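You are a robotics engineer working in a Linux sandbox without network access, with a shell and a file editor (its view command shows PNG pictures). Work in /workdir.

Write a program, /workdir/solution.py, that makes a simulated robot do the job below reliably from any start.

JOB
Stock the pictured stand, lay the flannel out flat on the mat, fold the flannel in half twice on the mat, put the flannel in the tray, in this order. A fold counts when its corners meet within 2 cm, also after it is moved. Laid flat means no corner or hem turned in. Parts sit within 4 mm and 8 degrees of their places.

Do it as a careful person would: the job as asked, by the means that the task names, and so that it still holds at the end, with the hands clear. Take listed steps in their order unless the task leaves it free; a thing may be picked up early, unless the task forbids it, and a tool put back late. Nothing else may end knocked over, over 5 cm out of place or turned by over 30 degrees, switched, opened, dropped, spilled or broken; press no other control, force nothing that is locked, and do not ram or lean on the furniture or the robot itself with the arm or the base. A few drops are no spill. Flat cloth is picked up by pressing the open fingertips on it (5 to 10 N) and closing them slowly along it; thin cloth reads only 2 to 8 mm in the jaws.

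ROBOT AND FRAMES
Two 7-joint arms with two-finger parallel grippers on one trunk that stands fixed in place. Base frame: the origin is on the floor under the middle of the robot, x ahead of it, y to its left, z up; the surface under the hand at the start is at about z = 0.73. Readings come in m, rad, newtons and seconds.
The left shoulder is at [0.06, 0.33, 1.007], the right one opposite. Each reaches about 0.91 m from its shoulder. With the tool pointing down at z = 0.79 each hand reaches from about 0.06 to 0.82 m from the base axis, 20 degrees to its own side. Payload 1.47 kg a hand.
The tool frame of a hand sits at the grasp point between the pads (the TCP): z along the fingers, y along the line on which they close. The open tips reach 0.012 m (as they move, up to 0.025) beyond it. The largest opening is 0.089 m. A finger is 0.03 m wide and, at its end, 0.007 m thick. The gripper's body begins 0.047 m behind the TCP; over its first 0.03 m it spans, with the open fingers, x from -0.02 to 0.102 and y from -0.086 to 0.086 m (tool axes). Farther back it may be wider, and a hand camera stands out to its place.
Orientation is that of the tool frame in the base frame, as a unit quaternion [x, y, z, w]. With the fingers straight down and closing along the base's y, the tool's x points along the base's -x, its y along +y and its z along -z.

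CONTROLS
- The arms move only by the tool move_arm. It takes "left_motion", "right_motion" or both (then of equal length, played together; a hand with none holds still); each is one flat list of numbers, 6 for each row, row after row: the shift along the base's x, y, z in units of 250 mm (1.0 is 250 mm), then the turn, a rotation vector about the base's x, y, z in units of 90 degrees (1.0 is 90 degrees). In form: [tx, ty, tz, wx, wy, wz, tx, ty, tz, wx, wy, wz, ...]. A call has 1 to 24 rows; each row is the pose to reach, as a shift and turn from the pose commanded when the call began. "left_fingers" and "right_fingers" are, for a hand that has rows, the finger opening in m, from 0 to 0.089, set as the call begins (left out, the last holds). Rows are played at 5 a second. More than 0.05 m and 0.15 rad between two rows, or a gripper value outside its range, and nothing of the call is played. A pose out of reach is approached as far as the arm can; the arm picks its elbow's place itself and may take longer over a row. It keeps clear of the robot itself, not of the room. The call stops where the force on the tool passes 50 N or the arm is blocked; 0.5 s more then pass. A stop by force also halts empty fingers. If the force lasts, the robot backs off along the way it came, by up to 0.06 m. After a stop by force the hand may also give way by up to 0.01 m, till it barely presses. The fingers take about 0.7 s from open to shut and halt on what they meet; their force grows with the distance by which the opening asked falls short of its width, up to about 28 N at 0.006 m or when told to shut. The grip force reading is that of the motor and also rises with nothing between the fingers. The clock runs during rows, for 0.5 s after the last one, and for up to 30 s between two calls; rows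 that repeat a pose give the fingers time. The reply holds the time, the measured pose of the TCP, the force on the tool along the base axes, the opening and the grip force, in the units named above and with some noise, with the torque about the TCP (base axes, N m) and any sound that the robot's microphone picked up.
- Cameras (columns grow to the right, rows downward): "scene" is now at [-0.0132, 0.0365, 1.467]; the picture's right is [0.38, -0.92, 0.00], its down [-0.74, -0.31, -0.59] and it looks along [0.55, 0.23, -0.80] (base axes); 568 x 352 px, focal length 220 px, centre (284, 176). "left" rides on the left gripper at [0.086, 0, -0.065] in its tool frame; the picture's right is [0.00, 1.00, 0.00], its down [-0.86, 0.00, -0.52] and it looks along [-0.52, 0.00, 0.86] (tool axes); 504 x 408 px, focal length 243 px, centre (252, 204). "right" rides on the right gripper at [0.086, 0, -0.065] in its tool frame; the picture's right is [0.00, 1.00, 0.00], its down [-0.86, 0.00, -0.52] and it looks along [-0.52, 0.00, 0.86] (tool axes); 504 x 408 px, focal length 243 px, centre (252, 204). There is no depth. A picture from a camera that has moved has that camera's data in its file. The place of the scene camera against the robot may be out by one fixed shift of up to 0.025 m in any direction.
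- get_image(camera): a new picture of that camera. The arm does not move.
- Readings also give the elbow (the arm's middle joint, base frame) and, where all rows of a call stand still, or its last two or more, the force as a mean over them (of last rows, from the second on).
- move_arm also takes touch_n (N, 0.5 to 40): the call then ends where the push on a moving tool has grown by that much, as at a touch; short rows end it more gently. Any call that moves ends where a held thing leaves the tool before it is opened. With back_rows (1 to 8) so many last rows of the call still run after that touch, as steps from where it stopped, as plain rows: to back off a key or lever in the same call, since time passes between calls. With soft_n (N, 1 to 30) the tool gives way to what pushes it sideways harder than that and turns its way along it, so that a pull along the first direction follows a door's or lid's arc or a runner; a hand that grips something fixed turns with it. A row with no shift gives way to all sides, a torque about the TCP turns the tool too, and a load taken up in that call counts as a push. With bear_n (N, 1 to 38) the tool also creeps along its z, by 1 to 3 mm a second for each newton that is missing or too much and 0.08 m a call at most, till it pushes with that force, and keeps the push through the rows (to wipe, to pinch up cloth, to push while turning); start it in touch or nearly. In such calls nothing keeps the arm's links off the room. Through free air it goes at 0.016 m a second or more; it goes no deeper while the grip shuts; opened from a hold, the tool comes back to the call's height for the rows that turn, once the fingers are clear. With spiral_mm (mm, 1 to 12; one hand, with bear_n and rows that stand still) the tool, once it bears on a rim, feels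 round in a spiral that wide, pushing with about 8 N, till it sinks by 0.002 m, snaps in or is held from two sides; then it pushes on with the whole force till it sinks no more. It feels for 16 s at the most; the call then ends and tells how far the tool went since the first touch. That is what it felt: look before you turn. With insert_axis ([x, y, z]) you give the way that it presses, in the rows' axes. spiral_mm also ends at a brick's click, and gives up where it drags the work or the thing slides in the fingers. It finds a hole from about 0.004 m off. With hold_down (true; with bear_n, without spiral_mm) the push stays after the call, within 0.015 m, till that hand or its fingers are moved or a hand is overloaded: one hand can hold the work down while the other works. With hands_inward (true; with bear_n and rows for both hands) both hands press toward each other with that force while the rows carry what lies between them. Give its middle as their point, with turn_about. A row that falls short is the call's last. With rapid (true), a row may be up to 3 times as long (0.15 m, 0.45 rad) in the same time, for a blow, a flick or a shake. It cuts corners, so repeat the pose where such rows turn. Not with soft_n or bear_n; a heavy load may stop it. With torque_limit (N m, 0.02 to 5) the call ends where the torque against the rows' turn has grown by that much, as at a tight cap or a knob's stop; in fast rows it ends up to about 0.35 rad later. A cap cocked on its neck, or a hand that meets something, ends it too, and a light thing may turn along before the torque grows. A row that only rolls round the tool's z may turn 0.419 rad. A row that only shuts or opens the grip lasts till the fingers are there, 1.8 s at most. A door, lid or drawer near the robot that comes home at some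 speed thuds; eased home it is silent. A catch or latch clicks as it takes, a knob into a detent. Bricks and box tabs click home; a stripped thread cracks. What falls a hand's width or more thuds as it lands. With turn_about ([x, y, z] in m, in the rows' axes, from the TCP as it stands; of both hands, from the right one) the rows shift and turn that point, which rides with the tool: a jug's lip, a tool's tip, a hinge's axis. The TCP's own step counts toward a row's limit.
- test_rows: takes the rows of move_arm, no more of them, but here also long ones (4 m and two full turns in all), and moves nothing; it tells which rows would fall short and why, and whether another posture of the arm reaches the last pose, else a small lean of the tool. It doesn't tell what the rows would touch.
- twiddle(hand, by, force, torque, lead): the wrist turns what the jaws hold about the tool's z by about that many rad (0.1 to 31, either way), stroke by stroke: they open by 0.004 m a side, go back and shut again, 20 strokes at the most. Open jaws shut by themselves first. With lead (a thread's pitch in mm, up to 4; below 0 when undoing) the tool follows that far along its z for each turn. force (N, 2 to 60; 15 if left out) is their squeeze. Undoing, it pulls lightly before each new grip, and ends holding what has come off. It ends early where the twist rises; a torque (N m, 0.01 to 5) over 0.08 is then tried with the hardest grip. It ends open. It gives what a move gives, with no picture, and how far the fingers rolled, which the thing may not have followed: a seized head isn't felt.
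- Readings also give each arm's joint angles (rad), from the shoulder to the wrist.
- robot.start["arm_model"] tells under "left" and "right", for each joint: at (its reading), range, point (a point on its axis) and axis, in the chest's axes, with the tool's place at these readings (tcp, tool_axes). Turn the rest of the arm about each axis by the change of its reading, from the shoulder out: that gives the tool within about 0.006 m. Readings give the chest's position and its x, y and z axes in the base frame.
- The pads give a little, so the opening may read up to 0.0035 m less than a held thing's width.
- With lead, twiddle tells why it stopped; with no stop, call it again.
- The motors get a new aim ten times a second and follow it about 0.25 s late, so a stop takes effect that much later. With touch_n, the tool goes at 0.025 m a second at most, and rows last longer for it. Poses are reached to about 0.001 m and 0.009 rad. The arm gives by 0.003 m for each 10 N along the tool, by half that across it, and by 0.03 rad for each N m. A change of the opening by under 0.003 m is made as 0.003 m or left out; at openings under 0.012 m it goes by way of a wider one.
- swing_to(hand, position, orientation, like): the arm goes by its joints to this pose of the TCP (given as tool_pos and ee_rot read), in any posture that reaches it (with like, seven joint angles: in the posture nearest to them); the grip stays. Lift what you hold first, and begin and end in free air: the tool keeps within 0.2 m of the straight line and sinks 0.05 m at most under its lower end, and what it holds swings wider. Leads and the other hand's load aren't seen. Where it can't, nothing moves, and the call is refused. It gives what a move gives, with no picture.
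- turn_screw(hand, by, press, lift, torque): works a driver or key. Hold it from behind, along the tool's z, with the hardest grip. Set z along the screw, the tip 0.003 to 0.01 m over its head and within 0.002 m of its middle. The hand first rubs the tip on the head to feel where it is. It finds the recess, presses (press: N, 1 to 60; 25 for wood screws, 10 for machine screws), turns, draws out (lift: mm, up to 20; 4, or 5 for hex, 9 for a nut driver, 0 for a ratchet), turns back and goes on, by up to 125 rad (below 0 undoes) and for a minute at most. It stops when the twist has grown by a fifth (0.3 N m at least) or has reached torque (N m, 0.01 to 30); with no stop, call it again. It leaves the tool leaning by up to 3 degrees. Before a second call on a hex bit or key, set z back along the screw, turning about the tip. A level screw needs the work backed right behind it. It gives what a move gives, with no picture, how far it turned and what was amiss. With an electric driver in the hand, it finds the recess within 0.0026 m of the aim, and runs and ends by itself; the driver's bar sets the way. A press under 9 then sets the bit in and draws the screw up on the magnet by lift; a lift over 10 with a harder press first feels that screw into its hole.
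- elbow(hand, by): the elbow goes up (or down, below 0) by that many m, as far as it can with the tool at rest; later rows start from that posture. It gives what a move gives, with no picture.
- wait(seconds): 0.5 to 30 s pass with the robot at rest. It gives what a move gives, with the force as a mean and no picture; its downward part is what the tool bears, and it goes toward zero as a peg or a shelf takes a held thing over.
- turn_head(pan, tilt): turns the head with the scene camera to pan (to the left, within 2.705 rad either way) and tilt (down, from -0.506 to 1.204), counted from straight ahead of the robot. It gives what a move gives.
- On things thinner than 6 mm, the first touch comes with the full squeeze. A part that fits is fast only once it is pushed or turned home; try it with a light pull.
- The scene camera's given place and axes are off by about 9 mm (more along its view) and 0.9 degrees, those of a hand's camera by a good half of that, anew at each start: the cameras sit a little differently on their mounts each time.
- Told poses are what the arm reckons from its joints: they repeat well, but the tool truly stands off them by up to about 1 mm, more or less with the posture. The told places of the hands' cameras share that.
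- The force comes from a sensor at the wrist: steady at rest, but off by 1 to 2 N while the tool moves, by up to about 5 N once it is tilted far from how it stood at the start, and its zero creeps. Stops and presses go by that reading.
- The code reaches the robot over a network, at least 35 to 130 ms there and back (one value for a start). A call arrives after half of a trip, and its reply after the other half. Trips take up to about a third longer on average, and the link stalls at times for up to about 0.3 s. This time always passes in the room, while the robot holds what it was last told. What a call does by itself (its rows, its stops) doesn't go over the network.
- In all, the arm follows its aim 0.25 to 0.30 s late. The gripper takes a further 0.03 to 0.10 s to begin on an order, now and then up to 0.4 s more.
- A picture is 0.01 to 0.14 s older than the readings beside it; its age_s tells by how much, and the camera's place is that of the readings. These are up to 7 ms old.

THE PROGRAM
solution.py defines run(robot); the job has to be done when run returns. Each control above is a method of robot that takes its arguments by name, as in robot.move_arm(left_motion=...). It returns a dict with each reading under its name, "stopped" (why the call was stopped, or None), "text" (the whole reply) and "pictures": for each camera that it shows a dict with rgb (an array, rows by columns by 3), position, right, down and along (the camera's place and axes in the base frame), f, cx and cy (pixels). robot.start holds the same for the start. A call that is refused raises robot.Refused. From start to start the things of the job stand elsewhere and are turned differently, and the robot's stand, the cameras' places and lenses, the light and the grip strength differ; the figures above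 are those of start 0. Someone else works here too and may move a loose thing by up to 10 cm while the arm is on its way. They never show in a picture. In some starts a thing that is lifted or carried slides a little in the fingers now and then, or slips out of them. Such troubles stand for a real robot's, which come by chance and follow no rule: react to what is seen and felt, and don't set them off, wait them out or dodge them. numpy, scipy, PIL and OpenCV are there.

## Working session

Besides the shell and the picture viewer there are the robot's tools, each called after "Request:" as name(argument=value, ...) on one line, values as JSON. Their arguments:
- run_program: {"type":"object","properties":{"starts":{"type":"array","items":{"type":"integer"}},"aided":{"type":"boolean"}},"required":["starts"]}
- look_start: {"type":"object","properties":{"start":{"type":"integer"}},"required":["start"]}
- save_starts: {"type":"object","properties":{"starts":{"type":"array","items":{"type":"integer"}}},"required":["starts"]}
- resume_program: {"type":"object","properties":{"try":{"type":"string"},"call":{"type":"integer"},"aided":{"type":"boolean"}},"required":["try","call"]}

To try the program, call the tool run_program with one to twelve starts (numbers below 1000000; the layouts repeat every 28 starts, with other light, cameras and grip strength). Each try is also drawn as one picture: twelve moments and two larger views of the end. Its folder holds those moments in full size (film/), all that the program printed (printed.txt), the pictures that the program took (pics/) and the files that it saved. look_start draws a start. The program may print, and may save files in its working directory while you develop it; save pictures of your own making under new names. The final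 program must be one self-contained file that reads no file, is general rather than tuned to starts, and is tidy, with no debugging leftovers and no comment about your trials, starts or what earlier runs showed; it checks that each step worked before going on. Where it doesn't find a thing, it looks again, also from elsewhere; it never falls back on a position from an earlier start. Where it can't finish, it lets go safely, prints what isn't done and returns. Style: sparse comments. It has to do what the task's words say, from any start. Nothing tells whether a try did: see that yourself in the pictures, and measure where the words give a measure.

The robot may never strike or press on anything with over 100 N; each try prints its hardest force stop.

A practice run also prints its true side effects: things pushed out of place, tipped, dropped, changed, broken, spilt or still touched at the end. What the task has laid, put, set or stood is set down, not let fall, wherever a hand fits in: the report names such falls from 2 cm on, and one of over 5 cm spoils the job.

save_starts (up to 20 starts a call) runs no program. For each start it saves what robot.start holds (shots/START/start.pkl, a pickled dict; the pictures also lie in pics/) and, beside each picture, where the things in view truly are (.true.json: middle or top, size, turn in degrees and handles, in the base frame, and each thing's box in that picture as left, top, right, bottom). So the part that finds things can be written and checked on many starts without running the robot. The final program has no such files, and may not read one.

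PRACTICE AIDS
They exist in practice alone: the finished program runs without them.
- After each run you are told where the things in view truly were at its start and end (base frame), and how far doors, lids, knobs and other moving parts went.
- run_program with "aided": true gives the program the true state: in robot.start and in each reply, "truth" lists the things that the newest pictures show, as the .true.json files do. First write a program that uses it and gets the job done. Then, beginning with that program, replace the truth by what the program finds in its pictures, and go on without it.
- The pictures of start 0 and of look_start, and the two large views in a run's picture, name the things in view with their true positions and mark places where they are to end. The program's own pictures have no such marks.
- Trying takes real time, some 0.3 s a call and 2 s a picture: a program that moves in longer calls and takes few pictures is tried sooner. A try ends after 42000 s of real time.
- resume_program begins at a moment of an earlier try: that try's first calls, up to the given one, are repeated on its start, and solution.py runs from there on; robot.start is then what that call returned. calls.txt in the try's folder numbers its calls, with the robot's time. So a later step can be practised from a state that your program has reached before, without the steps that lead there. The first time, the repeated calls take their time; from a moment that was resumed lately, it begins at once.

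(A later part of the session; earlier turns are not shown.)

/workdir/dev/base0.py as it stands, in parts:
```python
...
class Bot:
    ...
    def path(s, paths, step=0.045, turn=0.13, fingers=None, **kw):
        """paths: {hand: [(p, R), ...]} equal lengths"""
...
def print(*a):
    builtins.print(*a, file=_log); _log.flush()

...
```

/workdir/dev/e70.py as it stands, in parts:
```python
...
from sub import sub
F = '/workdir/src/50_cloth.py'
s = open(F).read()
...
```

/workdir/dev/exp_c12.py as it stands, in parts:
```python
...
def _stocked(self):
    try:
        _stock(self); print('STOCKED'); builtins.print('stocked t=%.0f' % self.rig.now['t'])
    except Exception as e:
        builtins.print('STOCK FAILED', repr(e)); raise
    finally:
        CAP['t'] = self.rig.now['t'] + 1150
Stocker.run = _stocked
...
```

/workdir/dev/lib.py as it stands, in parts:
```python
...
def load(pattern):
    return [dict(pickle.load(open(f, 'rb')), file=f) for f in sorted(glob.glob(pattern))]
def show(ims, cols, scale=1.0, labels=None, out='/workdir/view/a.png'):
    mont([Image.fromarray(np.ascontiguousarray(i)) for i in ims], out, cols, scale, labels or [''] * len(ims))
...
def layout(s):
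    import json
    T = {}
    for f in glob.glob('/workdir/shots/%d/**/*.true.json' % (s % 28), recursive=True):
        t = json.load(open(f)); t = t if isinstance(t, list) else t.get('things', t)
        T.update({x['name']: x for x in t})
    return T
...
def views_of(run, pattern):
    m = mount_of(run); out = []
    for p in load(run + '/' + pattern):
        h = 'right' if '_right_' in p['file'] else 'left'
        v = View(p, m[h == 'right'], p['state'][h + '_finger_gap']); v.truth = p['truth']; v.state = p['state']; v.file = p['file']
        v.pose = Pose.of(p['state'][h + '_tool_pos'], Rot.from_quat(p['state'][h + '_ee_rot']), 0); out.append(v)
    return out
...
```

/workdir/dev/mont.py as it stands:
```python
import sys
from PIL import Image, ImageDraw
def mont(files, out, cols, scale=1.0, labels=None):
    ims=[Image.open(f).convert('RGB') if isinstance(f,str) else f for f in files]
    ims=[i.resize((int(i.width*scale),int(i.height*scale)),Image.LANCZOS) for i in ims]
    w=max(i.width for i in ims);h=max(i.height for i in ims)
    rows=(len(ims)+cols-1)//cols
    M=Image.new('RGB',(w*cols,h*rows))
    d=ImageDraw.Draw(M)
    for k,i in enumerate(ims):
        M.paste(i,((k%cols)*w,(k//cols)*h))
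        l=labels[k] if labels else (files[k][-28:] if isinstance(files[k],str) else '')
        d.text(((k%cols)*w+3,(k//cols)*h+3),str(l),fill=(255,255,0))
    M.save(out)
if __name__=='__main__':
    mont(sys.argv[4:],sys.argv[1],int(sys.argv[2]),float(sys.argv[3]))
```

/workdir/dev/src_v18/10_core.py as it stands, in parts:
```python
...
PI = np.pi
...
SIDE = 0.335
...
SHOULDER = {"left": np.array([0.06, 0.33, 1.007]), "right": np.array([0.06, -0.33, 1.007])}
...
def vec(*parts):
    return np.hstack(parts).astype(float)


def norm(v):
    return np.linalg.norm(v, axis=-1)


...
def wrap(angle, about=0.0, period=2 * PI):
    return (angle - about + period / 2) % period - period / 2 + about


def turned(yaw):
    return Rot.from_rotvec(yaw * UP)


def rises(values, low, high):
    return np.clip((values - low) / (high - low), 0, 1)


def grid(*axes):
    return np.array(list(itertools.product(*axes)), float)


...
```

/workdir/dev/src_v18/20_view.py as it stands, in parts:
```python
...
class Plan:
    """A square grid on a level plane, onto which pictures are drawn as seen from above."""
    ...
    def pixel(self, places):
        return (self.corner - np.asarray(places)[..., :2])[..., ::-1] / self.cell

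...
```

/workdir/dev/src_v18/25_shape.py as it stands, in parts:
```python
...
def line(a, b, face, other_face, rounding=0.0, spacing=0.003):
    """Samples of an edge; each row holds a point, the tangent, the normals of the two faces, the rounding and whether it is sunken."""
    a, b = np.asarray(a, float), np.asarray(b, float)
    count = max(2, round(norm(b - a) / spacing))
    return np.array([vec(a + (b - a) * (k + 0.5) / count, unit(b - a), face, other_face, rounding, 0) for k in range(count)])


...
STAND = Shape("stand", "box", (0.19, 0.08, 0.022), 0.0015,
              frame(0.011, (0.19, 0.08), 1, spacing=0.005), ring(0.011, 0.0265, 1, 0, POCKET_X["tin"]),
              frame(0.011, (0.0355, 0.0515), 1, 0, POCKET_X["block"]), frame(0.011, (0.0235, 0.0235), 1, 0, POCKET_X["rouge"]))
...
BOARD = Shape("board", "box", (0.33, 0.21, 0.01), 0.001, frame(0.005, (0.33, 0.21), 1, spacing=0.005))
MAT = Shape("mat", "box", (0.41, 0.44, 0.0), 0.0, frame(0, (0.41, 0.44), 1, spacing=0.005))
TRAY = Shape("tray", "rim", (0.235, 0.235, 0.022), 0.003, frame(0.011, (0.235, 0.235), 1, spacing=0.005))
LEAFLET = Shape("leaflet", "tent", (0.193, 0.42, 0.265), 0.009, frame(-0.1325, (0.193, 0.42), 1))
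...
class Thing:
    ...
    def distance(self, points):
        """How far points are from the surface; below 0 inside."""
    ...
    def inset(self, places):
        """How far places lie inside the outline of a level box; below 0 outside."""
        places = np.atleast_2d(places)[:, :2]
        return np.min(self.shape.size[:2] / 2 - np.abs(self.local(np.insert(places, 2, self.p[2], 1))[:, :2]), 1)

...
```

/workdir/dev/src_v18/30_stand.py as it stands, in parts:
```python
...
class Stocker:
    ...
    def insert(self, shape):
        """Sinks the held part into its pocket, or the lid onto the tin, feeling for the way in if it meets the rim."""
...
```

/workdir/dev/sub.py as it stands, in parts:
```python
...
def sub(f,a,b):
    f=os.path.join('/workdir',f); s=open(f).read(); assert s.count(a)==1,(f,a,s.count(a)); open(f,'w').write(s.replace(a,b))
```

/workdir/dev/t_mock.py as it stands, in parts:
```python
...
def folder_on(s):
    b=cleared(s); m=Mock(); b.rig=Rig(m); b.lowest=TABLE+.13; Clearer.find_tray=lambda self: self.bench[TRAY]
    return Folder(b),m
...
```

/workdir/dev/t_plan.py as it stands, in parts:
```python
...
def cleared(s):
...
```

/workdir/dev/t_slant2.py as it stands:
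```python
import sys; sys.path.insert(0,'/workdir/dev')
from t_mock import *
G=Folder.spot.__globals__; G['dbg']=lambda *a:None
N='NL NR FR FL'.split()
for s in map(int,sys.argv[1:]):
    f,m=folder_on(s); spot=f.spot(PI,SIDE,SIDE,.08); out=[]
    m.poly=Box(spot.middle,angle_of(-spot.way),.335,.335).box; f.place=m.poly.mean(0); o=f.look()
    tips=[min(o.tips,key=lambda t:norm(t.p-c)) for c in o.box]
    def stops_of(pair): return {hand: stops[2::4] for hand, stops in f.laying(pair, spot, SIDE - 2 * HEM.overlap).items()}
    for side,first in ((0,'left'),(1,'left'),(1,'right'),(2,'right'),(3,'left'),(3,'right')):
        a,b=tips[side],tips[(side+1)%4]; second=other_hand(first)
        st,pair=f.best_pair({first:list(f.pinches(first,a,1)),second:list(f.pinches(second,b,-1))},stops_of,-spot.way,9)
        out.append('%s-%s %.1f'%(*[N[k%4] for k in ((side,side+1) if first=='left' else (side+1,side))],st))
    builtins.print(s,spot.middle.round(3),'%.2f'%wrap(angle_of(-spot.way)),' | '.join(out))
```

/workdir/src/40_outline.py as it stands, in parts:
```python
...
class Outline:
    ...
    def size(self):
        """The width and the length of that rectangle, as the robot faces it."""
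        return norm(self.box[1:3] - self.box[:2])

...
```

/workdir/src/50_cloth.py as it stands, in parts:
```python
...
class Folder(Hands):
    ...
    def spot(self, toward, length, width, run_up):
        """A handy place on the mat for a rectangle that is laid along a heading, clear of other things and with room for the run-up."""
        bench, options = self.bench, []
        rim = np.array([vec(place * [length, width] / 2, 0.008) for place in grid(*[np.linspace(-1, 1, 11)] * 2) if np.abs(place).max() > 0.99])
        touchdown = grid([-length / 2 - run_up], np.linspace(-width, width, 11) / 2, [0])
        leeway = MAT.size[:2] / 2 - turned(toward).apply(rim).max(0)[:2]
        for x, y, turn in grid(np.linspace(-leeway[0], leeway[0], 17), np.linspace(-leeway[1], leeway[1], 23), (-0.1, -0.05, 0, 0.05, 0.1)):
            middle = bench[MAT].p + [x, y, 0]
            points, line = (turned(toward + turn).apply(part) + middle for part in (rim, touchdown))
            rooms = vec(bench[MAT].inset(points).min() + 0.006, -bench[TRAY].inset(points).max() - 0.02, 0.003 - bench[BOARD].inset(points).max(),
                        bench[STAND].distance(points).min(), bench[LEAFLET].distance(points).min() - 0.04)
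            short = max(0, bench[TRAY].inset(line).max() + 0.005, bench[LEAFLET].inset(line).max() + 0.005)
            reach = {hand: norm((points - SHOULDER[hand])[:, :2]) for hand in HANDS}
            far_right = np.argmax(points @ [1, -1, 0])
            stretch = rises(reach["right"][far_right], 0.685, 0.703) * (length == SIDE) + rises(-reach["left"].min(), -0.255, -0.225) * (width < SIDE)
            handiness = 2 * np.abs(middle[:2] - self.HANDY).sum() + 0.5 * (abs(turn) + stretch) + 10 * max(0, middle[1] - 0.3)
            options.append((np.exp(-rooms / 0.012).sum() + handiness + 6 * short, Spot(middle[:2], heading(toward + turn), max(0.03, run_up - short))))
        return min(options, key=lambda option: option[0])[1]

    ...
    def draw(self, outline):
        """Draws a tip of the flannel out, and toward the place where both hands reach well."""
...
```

```bash
cd /workdir && sed -n 1,143p src/28_bench.py; grep -n "^MAT\|^TRAY\|^BOARD\|^STAND\|^LEAFLET" src/*.py; cat dev/t_cloth.py | head -30; ls shots | head -40 | tr '\n' ' '
```

```text
# ---------------------------------------------------------------- the work bench

class Bench:
    """What is known to stand on the table, and moves that keep clear of it."""

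    def __init__(self, rig):
        self.rig, self.things, self.bumps = rig, {}, 0
        self.wall, self.lowest = np.inf, TABLE

    def __getitem__(self, shape):
        return self.things[shape]

    def note(self, thing):
        self.things[thing.shape] = thing
        return thing

    def room(self, points, skip=(), floor=TABLE + 0.001):
        """How far points keep from all things but those skipped, beyond the berth that each needs."""
        rooms = [thing.distance(points).min() - shape.berth for shape, thing in self.things.items() if shape not in skip and shape is not MAT]
        sill = 0.055 * (points[:, 2] > TABLE + 0.3)
        return min(rooms + [points[:, 2].min() - floor, self.wall - (points[:, 1] + sill).max()])

    def hand_room(self, pose, gap=OPEN, shut_to=None, **options):
        return self.room(pose.point(hand_points(round(gap, 3), round(gap if shut_to is None else shut_to, 3))), **options)

    def support(self, place):
        return BOARD_TOP if self[BOARD].inset(place)[0] > 0 else TRAY_FLOOR if self[TRAY].inset(place)[0] > 0 else TABLE

    def route(self, hand, goal, load=None):
        """The lowest clear way up, over and down to a goal; load is a held thing in the tool's frame."""
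        start, gap, skip = self.rig.aim[hand], self.rig.gap(hand), [load.shape] if load else []
        points = np.vstack([hand_points(round(gap, 2), 0)] + ([load.hull()] if load else []))
        middle, other = start.toward(goal, 0.5), self.rig.aim[other_hand(hand)]
        inner = Pose(vec(0.38, np.clip(middle.p[1], -0.1, 0.55), 0), middle.yaw)
        aside = [Pose(pose.p + 0.14 * unit((pose.p - other.p) * [1, 1, 0]), pose.yaw) for pose in (start, goal)]
        berth = min(0.04, apart(start, other), apart(goal, other)) - 0.008
        for via in ([], [inner], aside):
            for z in np.arange(max(TABLE + 0.04, self.lowest), TABLE + 0.3, 0.01):
                way = [pose.at_height(max(z, pose.p[2])) for pose in [start] + via + [goal]]
                steps = [a.toward(b, share) for a, b in zip(way, way[1:]) for share in np.linspace(0, 1, 9)]
                if all(self.room(pose.point(points), skip) > (0.006 if load else 0.015) for pose in steps):
                    if all(apart(pose, other) > berth for pose in steps):
                        return way + [goal]
                    break
        return [start.at_height(max(start.p[2], TABLE + 0.2)), goal.at_height(max(goal.p[2], TABLE + 0.2)), goal]

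    def travel(self, hand, goal, load=None, fingers=None):
        """Takes a hand to a goal; where the arm's posture is in the way, it swings into a new one up in the air."""
        rig, route = self.rig, self.route(hand, goal, load)
        if not rig.can_play({hand: route}):
            inner = Pose(vec(0.4, np.clip(goal.p[1], -0.1, 0.55), TABLE + 0.2), goal.yaw)
            if not (self.rise(hand) and rig.swing(hand, inner) and rig.can_play({hand: self.route(hand, goal, load)})):
                return False
            route = self.route(hand, goal, load)
        arrived = rig.go(hand, *route, step=0.03 if load else 0.045, fingers=fingers, rest=2)
        if not arrived and rig.bumped():
            self.back_off(hand)
        return arrived

    def rise(self, hand):
        """Lifts a hand into free air, straight up or else toward the middle of its reach. Returns whether it got there."""
        rig = self.rig
        for attempt in range(4):
            here = rig.aim[hand]
            out = heading(azimuth(hand, here.p)) * np.sign(0.45 - norm((here.p - SHOULDER[hand])[:2]))
            goals = [Pose(vec(here.p[:2] + shift * out, max(here.p[2], TABLE + 0.18)), here.yaw, upright * here.lean)
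                     for shift, upright in grid((0, 0.05, 0.1), (1, 0))]
            rig.go(hand, next((goal for goal in goals if rig.can_play({hand: [goal]})), goals[3]), rest=1)
            dbg("rise", hand, rig.pose(hand).p - here.p, rig.now[hand + "_joint angles"])
            if rig.pose(hand).p[2] > TABLE + 0.15:
                return True
            rig.move_elbow(hand, 0.1 if attempt < 2 else -0.1)
        return False

    def back_off(self, hand):
        """Frees an arm that has met something: toward the open middle of the table and upright."""
        self.bumps += 1
        here = self.rig.pose(hand)
        away = vec(0.05 * unit(vec(0.42, 0.25) - here.p[:2]), 0.01)
        self.rig.go(hand, Pose(here.p + away, here.yaw, here.lean / 2), step=0.01, rest=2)
        if self.bumps > 4:
            raise Trouble("an arm keeps meeting something")

    def park(self, hand):
        pose = Pose((0.36, 0.52, TABLE + 0.22), -1.8) if hand == "left" else Pose((0.33, -0.17, TABLE + 0.22), -1.6)
        if norm(self.rig.aim[hand].p - pose.p) > 0.02:
            self.travel(hand, pose)

    def unwind(self, hand):
        """Brings an arm whose shoulder has wound up back into its plain posture."""
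        if abs(self.rig.now[hand + "_joint angles"][2]) > 1.1:
            pose = Pose((0.43, 0.38 if hand == "left" else -0.17, TABLE + 0.24), -1.7)
            dbg("unwind", hand, self.rig.now[hand + "_joint angles"])
            if self.travel(hand, pose):
                self.rig.swing(hand, pose)
            dbg("unwound", hand, self.rig.now[hand + "_joint angles"])

    def view_of(self, hand, target, height, yaw, slant):
        """A picture of a spot, from the wanted side or the nearest one that is free and in reach."""
        for turn, more in sorted(grid(np.arange(-3, 3.1, 0.3), (0, 0.2, 0.4)), key=lambda pair: abs(pair[0]) + 2 * pair[1]):
            pose = viewpoint(target, height, yaw + turn, slant + more)
            if within_reach(hand, pose) and self.hand_room(pose) > 0.015 and self.travel(hand, pose, fingers=OPEN):
                break
        return self.rig.look(hand)

    def find(self, search, views, hand, place, sure=0.35):
        """Notes what a search of the pictures finds; while that is doubtful, the hand looks again from other sides."""
        for attempt in range(4):
            thing = search(views)
            if thing.score > sure:
                return self.note(thing)
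            views = views + [self.view_of(hand, place + 0.07 * heading(2 * attempt + k), 0.4, -0.5 - attempt - k, 0.2) for k in (0, 1.5)]
        raise Trouble(f"the {thing.shape.name} was not found")

    def survey(self):
        """Looks round with both hands, calibrates their cameras and finds everything."""
        rig, pictures = self.rig, {hand: [] for hand in HANDS}
        tours = {"left": [((0.56, 0.56), -0.3, 0.25), ((0.36, 0.58), -0.3, 0.1), ((0.46, 0.6), -1.6, 0.15),
                          ((0.39, 0.58), -3.0, 0.2), ((0.46, 0.6), -4.4, 0.3)],
                 "right": [((0.58, 0.14), 0.15, 0.5), ((0.42, -0.04), -0.3, 0.2), ((0.42, -0.1), -1.6, 0.1),
                           ((0.36, -0.05), -3.0, 0.2), ((0.44, 0.16), -4.4, 0.45)]}
        rig.move({hand: [rig.aim[hand].at_height(max(rig.aim[hand].p[2], TABLE + 0.28))] for hand in HANDS}, fingers=OPEN)
        for stops in zip(*tours.values()):
            rig.move({hand: [viewpoint(target, 0.37, yaw, slant)] for hand, (target, yaw, slant) in zip(tours, stops)}, rest=2)
            for hand in HANDS:
                pictures[hand].append(rig.look(hand).picture)
        rig.move({"left": [Pose((0.4, 0.56, 1.0), -3.0)], "right": [Pose((0.3, -0.22, 1.0), -3.0)]})
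        views = {}
        for hand, middle in (("left", (0.45, 0.5)), ("right", (0.45, 0.0))):
            rig.mount[hand] = calibrate(pictures[hand], middle)
            views[hand] = [View(picture, rig.mount[hand]) for picture in pictures[hand]]
        both = views["left"] + views["right"]
        self.find(find_leaflet, both, "left", vec(0.55, 0.2), 0.2)
        self.find(find_mat, both, "left", vec(0.47, 0.2))
        for shape, hand, place, yaws in ((BOARD, "left", vec(0.45, 0.55), np.arange(-0.5, 0.5, 0.03)),
                                         (TRAY, "right", vec(0.45, -0.08), np.arange(0, PI / 2, 0.04))):
            self.find(lambda seen: find_level(shape, seen, place, yaws), views[hand], hand, place)
        self.wall = find_wall(views["left"], self[BOARD])
        self.note(find_stand(views["left"], self[BOARD].p + [0.04, 0, 0], 0.66))
        for shape in PARTS:
            self.note(find_part(shape, views["left"], self[BOARD].p, 0.62, self[STAND]))


src/10_core.py:18:BOARD_TOP = TABLE + 0.01
src/10_core.py:19:TRAY_FLOOR = TABLE + 0.004
src/25_shape.py:35:STAND = Shape("stand", "box", (0.19, 0.08, 0.022), 0.0015,
src/25_shape.py:46:BOARD = Shape("board", "box", (0.33, 0.21, 0.01), 0.001, frame(0.005, (0.33, 0.21), 1, spacing=0.005))
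src/25_shape.py:47:MAT = Shape("mat", "box", (0.41, 0.44, 0.0), 0.0, frame(0, (0.41, 0.44), 1, spacing=0.005))
src/25_shape.py:48:TRAY = Shape("tray", "rim", (0.235, 0.235, 0.022), 0.003, frame(0.011, (0.235, 0.235), 1, spacing=0.005))
src/25_shape.py:49:LEAFLET = Shape("leaflet", "tent", (0.193, 0.42, 0.265), 0.009, frame(-0.1325, (0.193, 0.42), 1))
import sys; sys.path.insert(0,'/workdir/dev')
from lib import *
def th(shape,t,dy=0): return Thing(shape,np.array(t.get('centre',t.get('top')),float),turned(np.radians(t['yaw']+dy)))
class R: pass
def bench_of(s):
    T=layout(s); b=Bench(R()); b.rig.aim={'left':Pose((.4,.4,1),-1.6),'right':Pose((.33,-.17,1),-1.2)}
    b.note(th(MAT,T.get('mat',{'centre':[.45,.195,.73],'yaw':-90}),90))
    tr=T.get('tray',T.get('cloth tray')); b.note(Thing(TRAY,vec(tr.get('centre',tr.get('top'))[:2],.741),turned(np.radians(tr['yaw']))))
    b.note(th(LEAFLET,T.get('leaflet',{'centre':[.85,.2,.863],'yaw':-90}),90))
    b.note(th(BOARD,T.get('polishing board',{'centre':[.42,b[MAT].p[1]+.34,.735],'yaw':90}),90))
    b.note(th(STAND,T['polishing stand']))
    return b
if __name__=='__main__':
  for run in sorted(glob.glob('runs/008_*')+glob.glob('runs/009_*')):
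    r=int(run.split('start')[1])
    if '009' in run and r in (1,4,7,13): continue
    f=Folder(bench_of(r)); t=time.time(); spot=f.spot(); t1=time.time()
    for p in load(run+'/p*_right_*.pkl')[::-1]:
        o=Outline(View(p,np.zeros(6)),f.place)
        if o.whole: break
    print(r,o.whole,'%.2f'%(o.area/.09),spot[0]-f.place,round(spot[1],2),[(round(c,2),a.p.round(2).tolist(),b.p.round(2).tolist()) for c,a,b in o.hems()[:2]],np.array(layout(r)['flannel']['own_corners'])[[3,0],:2].tolist())
    f.choose(o,spot); print('   t %.1f %.1f'%(t1-t,time.time()-t1))
0 1 10 11 12 13 14 15 16 17 18 19 2 20 21 22 23 24 25 26 27 3 4 5 6 7 8 9 
```

```bash
cd /workdir && cat src/45_room.py
```

```text
# ---------------------------------------------------------------- making room on the mat

def footprint(thing):
    return thing.point(grid(np.linspace(-1, 1, 9), np.linspace(-1, 1, 9), [0]) * thing.shape.size / 2)


def shifted(thing, shift, turn):
    return Thing(thing.shape, thing.p + vec(shift, 0), turned(turn) * thing.rot)


def tray_heading(tray):
    """The one of the tray's two ways along which the wrists can lay the flannel in."""
    return wrap(tray.yaw, -0.25, PI / 2)


class Clearer:
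    """Slides the tray and the leaflet off the mat, by less than would put them out of place."""
    MOST_SHIFT = 0.042

    def __init__(self, bench):
        self.bench, self.rig = bench, bench.rig

    def find_tray(self):
        bench, place = self.bench, self.bench[TRAY].p
        for attempt in range(4):
            views = [bench.view_of("right", place, 0.33 + 0.03 * attempt, yaw - attempt, 0.15) for yaw in (-1.6, -0.5)[:1 + (attempt > 0)]]
            tray = find_level(TRAY, views, place, np.arange(0, PI / 2, 0.04))
            dbg("tray", tray.score, against_truth(tray))
            if tray.score > 0.4 and norm(tray.p - place) < 0.04:
                return bench.note(tray)
            place = tray.p if tray.score > 0.3 else place
        return bench[TRAY]

    def check_leaflet(self, goal):
        bench, front = self.bench, goal.point([-0.12, 0, 0])[:2]
        bench.park("right")
        leaflet = find_leaflet([bench.view_of("left", front + [0, y], 0.34, -PI / 2, 0.1) for y in (-0.08, 0.08)], goal)
        dbg("leaflet", leaflet.score, against_truth(leaflet), leaflet.p, leaflet.yaw, "goal", goal.p, goal.yaw)
        if leaflet.score > 0.2:
            bench.note(leaflet)

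    def tray_goal(self, tray):
        """Where the tray is least in the way and well turned; None if it is good enough where it is."""
        def cost(place):
            hull = footprint(place)
            crowding = max(0, self.bench[MAT].inset(hull).max()) + max(0, 0.01 - self.bench[LEAFLET].distance(hull).min())
            return crowding + 0.2 * max(0, abs(tray_heading(place) + 0.25) - 0.4)

        goals = [(shifted(tray, (0, -shift), turn), 0.1 * shift + 0.01 * abs(turn))
                 for shift, turn in grid(np.linspace(0, self.MOST_SHIFT, 5), np.linspace(-0.4, 0.4, 17))]
        goal = min(goals, key=lambda option: cost(option[0]) + option[1])[0]
        return goal if cost(goal) < cost(tray) - 0.012 else None

    def slide_tray(self, tray, goal):
        """Takes the tray by its rim and slides it. Returns whether it had hold of the rim."""
        rig, bench, options = self.rig, self.bench, []
        for side, flip in grid(np.arange(4) * PI / 2, (-PI / 2, PI / 2)):
            rim = vec(heading(side) * (TRAY.size[0] / 2 - 0.003), -0.001)
            yaw = wrap(tray.yaw + side + flip, azimuth("right", tray.point(rim)) - PI)
            poses = [Pose.by_point(place.point(rim), yaw + wrap(place.yaw - tray.yaw)) for place in (tray, goal)]
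            if all(within_reach("right", pose) and bench.hand_room(pose, 0.04, 0, skip=[TRAY]) > 0 for pose in poses):
                options.append((heading(tray.yaw + side) @ [0.3, 1] + 0.1 * abs(yaw - rig.aim["right"].yaw), poses))
        if not options:
            return False
        start, end = min(options, key=lambda option: option[0])[1]
        if not bench.travel("right", start.moved(0.04 * UP), fingers=0.035):
            return False
        seen, held = fit(tray, [rig.look("right")], (6, 4, 3, 2), LEVEL), False
        dbg("tray again", seen.score, seen.p - tray.p, "goal", goal.p - tray.p, goal.yaw - tray.yaw)
        if seen.score > 0.3 and norm(bench.note(seen).p - tray.p) < 0.008 and rig.go("right", start, step=0.005, rest=1, touch_n=6):
            rig.stay("right", 2, fingers=0.014)
            rig.stay("right", 2, fingers=0)
            dbg("tray grip", rig.gap("right"), rig.force("right"))
            held = rig.gap("right") > 0.001
            if held and rig.go("right", end, step=0.004, rest=2, touch_n=15):
                bench.note(goal)
            dbg("tray slid", rig.gap("right"), rig.force("right"), rig.pose("right").p - end.p)
            rig.stay("right", 3, fingers=0.03)
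        rig.go("right", rig.pose("right").moved(0.05 * UP), step=0.02, rest=1)
        return held

    def pusher(self, hand, start, end):
        """Poses before and after a push on the leaflet's front in which only the fingertips touch it."""
        bench, way = self.bench, heading(self.bench[LEAFLET].yaw)
        body = hand_points(0.0, 0.0)[hand_points(0.0, 0.0)[:, 2] < -0.03]
        for lean, turn in sorted(grid((0.2, 0.35, 0.5), np.arange(-1.6, 1.7, 0.4)), key=lambda pair: pair[0] + 0.2 * abs(pair[1])):
            yaw = wrap(angle_of(way) + turn, azimuth(hand, start) - PI)
            tips = vec(way, 0) * (0.015 * abs(np.cos(turn)) + 0.007 * abs(np.sin(turn)))
            before, touching, after = (Pose.by_point(place - tips, yaw, lean * way) for place in (start - vec(0.02 * way, 0), start, end))
            if within_reach(hand, before) and within_reach(hand, after) and bench.room(touching.point(body)) > 0:
                return before, after
        return None

    def push_leaflet(self):
        """Pushes the leaflet back with the fingertips of both hands, low on its front; the end that juts out is pushed further."""
        rig, bench, leaflet = self.rig, self.bench, self.bench[LEAFLET]
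        if bench[MAT].inset(footprint(leaflet)).max() < 0.003:
            return
        for lever in (0.18, 0.155, 0.13):
            turn = np.clip(-leaflet.yaw, -0.75 * lever, 0.75 * lever)
            goal = shifted(leaflet, 0.04 * heading(leaflet.yaw + turn / 2), turn)
            sides = (lever, -0.13) if turn < 0 else (0.13, -lever)
            pushes = {hand: self.pusher(hand, leaflet.point([-0.0855, side, -0.1025]), goal.point([-0.08, side, -0.1025]))
                      for hand, side in zip(HANDS, sides)}
            if all(pushes.values()):
                break
        dbg("pushes", [push and (push[0].p, push[0].yaw, push[0].lean) for push in pushes.values()])
        if all(pushes.values()) and all(bench.travel(hand, pushes[hand][0], fingers=0) for hand in HANDS):
            rig.move({hand: [pushes[hand][1]] for hand in HANDS}, step=0.004, rest=1, touch_n=18)
            dbg("pushed", rig.now["stopped"], rig.force("left"), rig.force("right"))
            rig.move({hand: [rig.aim[hand].moved([-0.03, 0, 0.08])] for hand in HANDS}, step=0.02)
            self.check_leaflet(goal)

    def run(self):
        self.bench.park("left")
        self.find_tray()
        for _ in range(3):
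            tray = self.bench[TRAY]
            goal = self.tray_goal(tray)
            if goal is None:
                break
            slid = self.slide_tray(tray, goal)
            if slid or self.bench[TRAY] is tray:
                self.find_tray()
            if slid:
                break
        self.push_leaflet()
```

```bash
cd /workdir && cat > /tmp/geo.py <<'EOF'
import sys; sys.path.insert(0,'/workdir/dev')
from t_mock import *
for s in (0,3,4,10,11,19,7,8,22):
    T=layout(s); b=cleared(s)
    builtins.print(s,'mat',b[MAT].p[:2].round(3),'%.2f'%b[MAT].yaw,'tray',b[TRAY].p[:2].round(3),'%.2f'%wrap(b[TRAY].yaw,0,PI/2),'board',b[BOARD].p[:2].round(3),'leaf',b[LEAFLET].p[:2].round(3),[ (k,v.get('centre',v.get('top')),v.get('size')) for k,v in T.items() if 'table' in k or 'bench' in k or 'desk' in k])
builtins.print(list(layout(4)))
EOF
python3 /tmp/geo.py; ls shots/4 shots/4/pics shots/10/pics
```

```text
0 mat [0.5   0.245] 0.00 tray [ 0.451 -0.131] -0.05 board [0.478 0.598] leaf [0.85 0.2 ] []
3 mat [0.45  0.195] 0.00 tray [ 0.372 -0.15 ] -0.05 board [0.42  0.535] leaf [0.731 0.116] []
4 mat [0.5   0.245] 0.00 tray [ 0.496 -0.081] -0.00 board [0.476 0.595] leaf [0.85 0.2 ] []
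10 mat [0.5   0.295] 0.00 tray [ 0.469 -0.051] 0.06 board [0.487 0.654] leaf [0.85 0.2 ] []
11 mat [0.45  0.295] 0.00 tray [ 0.47  -0.022] 0.02 board [0.425 0.64 ] leaf [0.796 0.318] []
19 mat [0.45  0.295] 0.00 tray [0.406 0.019] 0.02 board [0.42  0.635] leaf [0.85 0.2 ] []
7 mat [0.45  0.295] 0.00 tray [ 0.398 -0.06 ] 0.11 board [0.425 0.64 ] leaf [0.85 0.2 ] []
8 mat [0.45  0.245] 0.00 tray [ 0.461 -0.098] -0.16 board [0.425 0.59 ] leaf [0.812 0.207] []
22 mat [0.45  0.145] 0.00 tray [ 0.42  -0.167] 0.01 board [0.468 0.429] leaf [0.769 0.029] []
['polishing stand', 'wax tin', 'buffing block', 'rouge bar', 'wax tin lid', 'flannel', 'mat', 'cloth tray', 'tray', 'polishing board']
shots/10/pics:
000_left.json
000_left.png
000_left.true.json
000_right.json
000_right.png
000_right.true.json
000_scene.json
000_scene.png
000_scene.true.json

shots/4:
pics
start.pkl

shots/4/pics:
000_left.json
000_left.png
000_left.true.json
000_right.json
000_right.png
000_right.true.json
000_scene.json
000_scene.png
000_scene.true.json
```

```bash
cd /workdir && cat > /tmp/geo2.py <<'EOF'
import sys; sys.path.insert(0,'/workdir/dev')
from lib import *
ims,lab=[],[]
for run in ('084_start620','072_start515','072_start523','083_start592'):
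    vs=[v for v in views_of('runs/'+run,'p*_view_of.pkl') if v.picture['by'][1] in('look','run','_frun') and v.eye[2]>1.05]
    v=vs[min(3,len(vs)-1)]
    pl=Plan(np.array([.42,.25]),.8,.002,.73); im=pl.draw(v,v.rgb)[0].astype(np.float32); im=np.clip(im*255/np.percentile(im,99.5),0,255).astype(np.uint8).copy()
    for x in (.15,.2,.25,.3):
        cv2.line(im,tuple(int(k) for k in pl.pixel(np.array([x,.0]))),tuple(int(k) for k in pl.pixel(np.array([x,.1]))),(255,255,0),1)
    ims.append(im); lab.append('%s L%d'%(run[-3:],int(run[-3:])%28))
show(ims,4,1,lab)
EOF
python3 /tmp/geo2.py; ls -t view | head -2
```

```text
a.png
b.png
```

View /workdir/view/a.png

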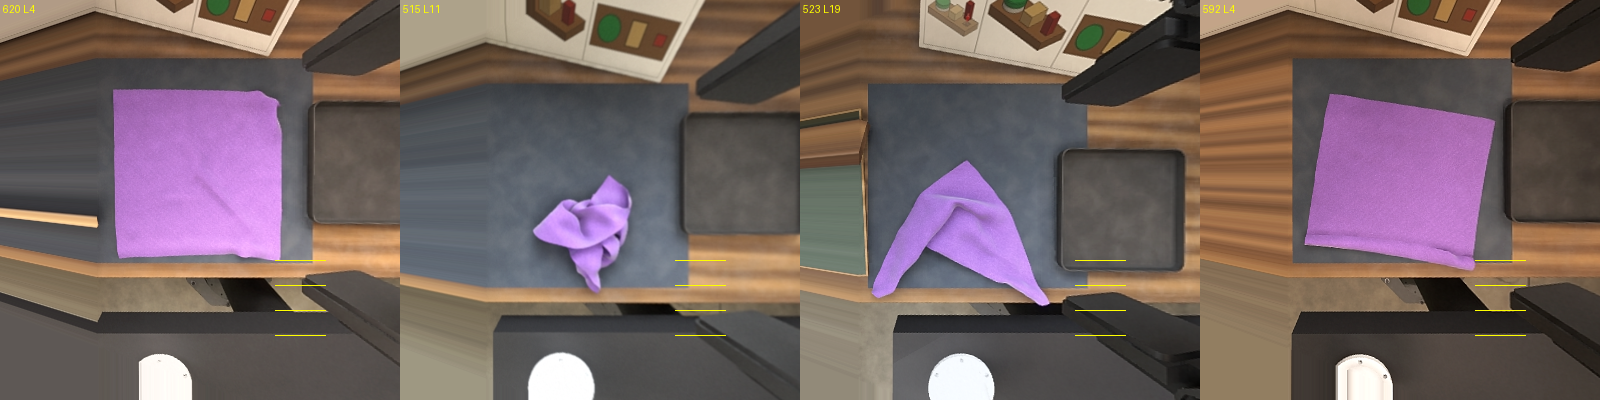

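```bash
cd /workdir && cat > /tmp/geo3.py <<'EOF'
import sys,pickle; sys.path.insert(0,'/workdir/dev')
from t_mock import *
R=pickle.load(open('/workdir/dev/k1.pkl','rb'))
def options(f,turns):
    bench,out=f.bench,[]; length=width=SIDE; toward=PI; run_up=.08
    rim = np.array([vec(place * [length, width] / 2, 0.008) for place in grid(*[np.linspace(-1, 1, 11)] * 2) if np.abs(place).max() > 0.99])
    touchdown = grid([-length / 2 - run_up], np.linspace(-width, width, 11) / 2, [0])
    leeway = MAT.size[:2] / 2 - turned(toward).apply(rim).max(0)[:2]
    for x, y, turn in grid(np.linspace(-leeway[0], leeway[0], 17), np.linspace(-leeway[1], leeway[1], 23), turns):
        middle = bench[MAT].p + [x, y, 0]
        points, line = (turned(toward + turn).apply(part) + middle for part in (rim, touchdown))
        rooms = vec(bench[MAT].inset(points).min() + 0.006, -bench[TRAY].inset(points).max() - 0.02, 0.003 - bench[BOARD].inset(points).max(),
                    bench[STAND].distance(points).min(), bench[LEAFLET].distance(points).min() - 0.04)
        short = max(0, bench[TRAY].inset(line).max() + 0.005, bench[LEAFLET].inset(line).max() + 0.005)
        reach = norm((points - SHOULDER['right'])[:, :2])[np.argmax(points @ [1, -1, 0])]
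        handiness = 2 * np.abs(middle[:2] - f.HANDY).sum() + 0.5 * abs(turn) + 10 * max(0, middle[1] - 0.3)
        out.append((np.exp(-rooms / 0.012).sum() + handiness + 6 * short,reach,middle[:2].round(3),turn,(rooms*1000).round()))
    return out
for s in (4,10,11,19):
    f,m=folder_on(s); o=options(f,(-.2,-.15,-.1,-.05,0,.05)); builtins.print('L',s)
    for lim in (1,.72,.71,.70,.69):
        c=[x for x in o if x[1]<lim]
        if c: builtins.print('  ',lim,*['%.3f'%v if np.isscalar(v) else v for v in min(c,key=lambda x:x[0])])
    builtins.print('   seen',[(r['run'][-3:],r['frame'].mean(0).round(3).tolist(),round(float(norm(r['frame'][2]-SHOULDER['right'][:2])),3)) for r in R if int(r['run'].split('start')[1])%28==s and r['area']>.95][::3])
EOF
python3 /tmp/geo3.py
```

```text
L 4
   1 0.535 0.738 [0.495 0.264] 0.000 [ 39.  39.  59. 138.  53.]
   0.72 0.639 0.719 [0.481 0.25 ] 0.000 [ 25.  25.  73. 154.  67.]
   0.71 0.816 0.709 [0.477 0.24 ] 0.000 [ 20.  16.  82. 165.  72.]
   0.7 1.143 0.699 [0.467 0.235] 0.000 [ 11.  11.  87. 171.  82.]
   0.69 1.754 0.689 [0.477 0.245] -0.100 [  4.   6.  62. 174.  56.]
   seen [('452', [0.479, 0.257], 0.723), ('452', [0.478, 0.251], 0.716), ('536', [0.482, 0.275], 0.735), ('536', [0.482, 0.275], 0.733), ('592', [0.475, 0.278], 0.725), ('592', [0.471, 0.276], 0.735), ('620', [0.472, 0.237], 0.698), ('620', [0.48, 0.255], 0.714), ('620', [0.476, 0.258], 0.716)]
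L 10
   1 0.611 0.763 [0.5 0.3] 0.000 [43. 37. 71. 98. 49.]
   0.72 1.276 0.720 [0.486 0.285] -0.100 [ 14.  10.  69. 130.  50.]
   0.71 1.756 0.709 [0.495 0.295] -0.200 [  9.  10.  48. 134.  25.]
   0.7 2.376 0.699 [0.486 0.29 ] -0.200 [ -1.   6.  52. 140.  34.]
   0.69 3.545 0.690 [0.481 0.281] -0.200 [ -5.  -4.  61. 150.  38.]
   seen [('486', [0.431, 0.313], 0.715), ('570', [0.488, 0.296], 0.739)]
L 11
   1 1.057 0.713 [0.427 0.309] 0.000 [ 20.  23.  61. 176.  24.]
   0.72 1.057 0.713 [0.427 0.309] 0.000 [ 20.  23.  61. 176.  24.]
   0.71 1.072 0.709 [0.427 0.305] 0.000 [ 20.  18.  66. 181.  23.]
   0.7 1.193 0.699 [0.417 0.3  ] 0.000 [ 11.  14.  71. 186.  33.]
   0.69 1.695 0.689 [0.413 0.29 ] 0.000 [  6.   4.  80. 195.  38.]
   seen [('515', [0.422, 0.313], 0.711), ('515', [0.417, 0.31], 0.708), ('599', [0.43, 0.306], 0.712), ('599', [0.431, 0.319], 0.718), ('599', [0.433, 0.311], 0.715), ('599', [0.435, 0.312], 0.721)]
L 19
   1 1.779 0.732 [0.431 0.333] 0.000 [ 20.   7.  32.  19. 117.]
   0.72 2.150 0.719 [0.417 0.328] 0.000 [ 11.   3.  37.  19. 132.]
   0.71 2.758 0.710 [0.417 0.333] -0.050 [  3.   1.  24.  24. 127.]
   0.7 3.710 0.698 [0.422 0.328] -0.100 [ -1.  -6.  21.  36. 118.]
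   0.69 4.763 0.690 [0.427 0.328] -0.150 [ -3. -10.  14.  41. 106.]
   seen [('467', [0.411, 0.331], 0.695), ('467', [0.424, 0.34], 0.725), ('467', [0.431, 0.333], 0.728), ('495', [0.426, 0.332], 0.727), ('551', [0.426, 0.337], 0.727), ('551', [0.426, 0.331], 0.725), ('551', [0.427, 0.33], 0.727), ('607', [0.433, 0.339], 0.7), ('607', [0.434, 0.337], 0.709), ('607', [0.439, 0.339], 0.728), ('635', [0.425, 0.34], 0.736), ('635', [0.416, 0.331], 0.703)]
```

```bash
cd /workdir && cat > /tmp/e21.py <<'EOF'
import sys; sys.path.insert(0,'/workdir/dev')
from sub import sub
C='src/50_cloth.py'
sub(C,'''            far_right = np.argmax(points @ [1, -1, 0])
            stretch = rises(reach["right"][far_right], 0.685, 0.703) * (length == SIDE) + rises(-reach["left"].min(), -0.255, -0.225) * (width < SIDE)
''','''            far_right = np.interp(reach["right"][np.argmax(points @ [1, -1, 0])], (0.685, 0.703, 0.76), (0, 1, 3.3))
            stretch = far_right * (length == SIDE) + rises(-reach["left"].min(), -0.255, -0.225) * (width < SIDE)
''')
sub('dev/exp_c12.py',"self.rig.now['t'] + 1150","self.rig.now['t'] + 900")
EOF
python3 /tmp/e21.py && dev/build.sh dev/exp_c12.py && python3 dev/t_slant2.py 0 3 4 7 8 10 11 14 19 && python3 dev/t_mock14.py 10 exp_c12.py 2>&1 | grep -E '^(flat|fold|stow|Trace|shapes|---)' | cut -c1-150
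```

```text
0 [0.481 0.212] -0.05 NL-NR 0.3 | NR-FR 0.4 | FR-NR 0.4 | FL-FR 0.3 | FL-NL 9.0 | NL-FL 9.0
3 [0.417 0.205] 0.00 NL-NR 9.0 | NR-FR 0.3 | FR-NR 0.3 | FL-FR 1.1 | FL-NL 9.0 | NL-FL 9.0
4 [0.477 0.245] 0.00 NL-NR 0.4 | NR-FR 0.8 | FR-NR 0.5 | FL-FR 1.6 | FL-NL 9.0 | NL-FL 9.0
7 [0.441 0.29 ] -0.10 NL-NR 0.4 | NR-FR 0.4 | FR-NR 0.4 | FL-FR 0.3 | FL-NL 9.0 | NL-FL 9.0
8 [0.45  0.255] -0.05 NL-NR 0.3 | NR-FR 0.4 | FR-NR 0.4 | FL-FR 0.3 | FL-NL 9.0 | NL-FL 9.0
10 [0.477 0.285] 0.00 NL-NR 0.6 | NR-FR 9.0 | FR-NR 0.7 | FL-FR 9.0 | FL-NL 9.0 | NL-FL 9.0
11 [0.417 0.3  ] 0.00 NL-NR 0.3 | NR-FR 0.5 | FR-NR 0.6 | FL-FR 0.3 | FL-NL 9.0 | NL-FL 9.0
14 [0.417 0.283] 0.00 NL-NR 0.4 | NR-FR 0.4 | FR-NR 0.4 | FL-FR 0.3 | FL-NL 9.0 | NL-FL 9.0
19 [0.427 0.333] 0.00 NL-NR 0.5 | NR-FR 2.2 | FR-NR 0.6 | FL-FR 9.0 | FL-NL 9.0 | NL-FL 9.0
--- loop
flat 35.0 -0.0 [1. 2. 2. 0.]
flat 2.8 g3.6 g4.2 u35.0/s-0.0/b2,2 sl0.0  A8 x0,0,-2,1 y0,0,-4,-3 z-723,-723,-729,-728 >0 t=76
flat 165.8 0.0 [1. 1. 1. 1.]
flat -3. g4.2 g3.6 u165.8/s0.0/b1,1 sl0.0  A8 x0,0,-2,1 y0,0,-4,-3 z-723,-723,-729,-728 >0 t=143
flat 1.4 -0.1 [1. 2. 2. 1.]
flat 2.0 g4.2 g3.6 u1.4/s-0.1/b2,2 sl-0.1 c1.1 c0.4  A8 x0,0,-2,1 y0,0,-4,-3 z-723,-723,-729,-728 >1 t=222
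fold1 g3.6,4.2 hang912,912,919,917 168,334 f.009 A8 x0,0,-2,1 y0,0,-4,-3 z-723,-723,-729,-728 >2 t=268
fold2 g3.6 g4.2 hang911,911,917,916 S0.0 167,168 f.006 A8 x0,0,-2,1 y0,0,-4,-3 z-723,-723,-729,-728 >3 t=332
stow g3.6,4.2 hang912,912,919,917 B2.5 166,166 f.996 A8 x0,0,-2,1 y0,0,-4,-3 z-723,-723,-729,-728 >4 t=372
```

```bash
cd /workdir && python3 - <<'EOF'
import sys; sys.path.insert(0,'/workdir/dev')
from sub import sub
sub('src/50_cloth.py','(0.685, 0.703, 0.76), (0, 1, 3.3))','(0.685, 0.703, 0.73), (0, 1, 2.1))')
EOF
dev/build.sh dev/exp_c12.py && python3 dev/t_slant2.py 4 10 11 19 && rm -rf dev/src_v19 && cp -r src dev/src_v19; grep -n "CAP\['t'\]" solution.py
```

```text
4 [0.472 0.245] 0.00 NL-NR 0.4 | NR-FR 0.5 | FR-NR 0.5 | FL-FR 1.0 | FL-NL 9.0 | NL-FL 9.0
10 [0.5 0.3] 0.00 NL-NR 0.8 | NR-FR 9.0 | FR-NR 0.9 | FL-FR 9.0 | FL-NL 9.0 | NL-FL 9.0
11 [0.417 0.3  ] 0.00 NL-NR 0.3 | NR-FR 0.5 | FR-NR 0.6 | FL-FR 0.3 | FL-NL 9.0 | NL-FL 9.0
19 [0.431 0.333] 0.00 NL-NR 0.5 | NR-FR 9.0 | FR-NR 0.6 | FL-FR 9.0 | FL-NL 9.0 | NL-FL 9.0
2422:        if s.last['t'] > CAP['t']: raise Trouble('time cap')
2436:        CAP['t'] = self.rig.now['t'] + 900
```

Request:
save_starts(starts=[4])

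```text
shots/4: start.pkl, pics/000_scene.true.json, pics/000_right.true.json, pics/000_left.true.json
```

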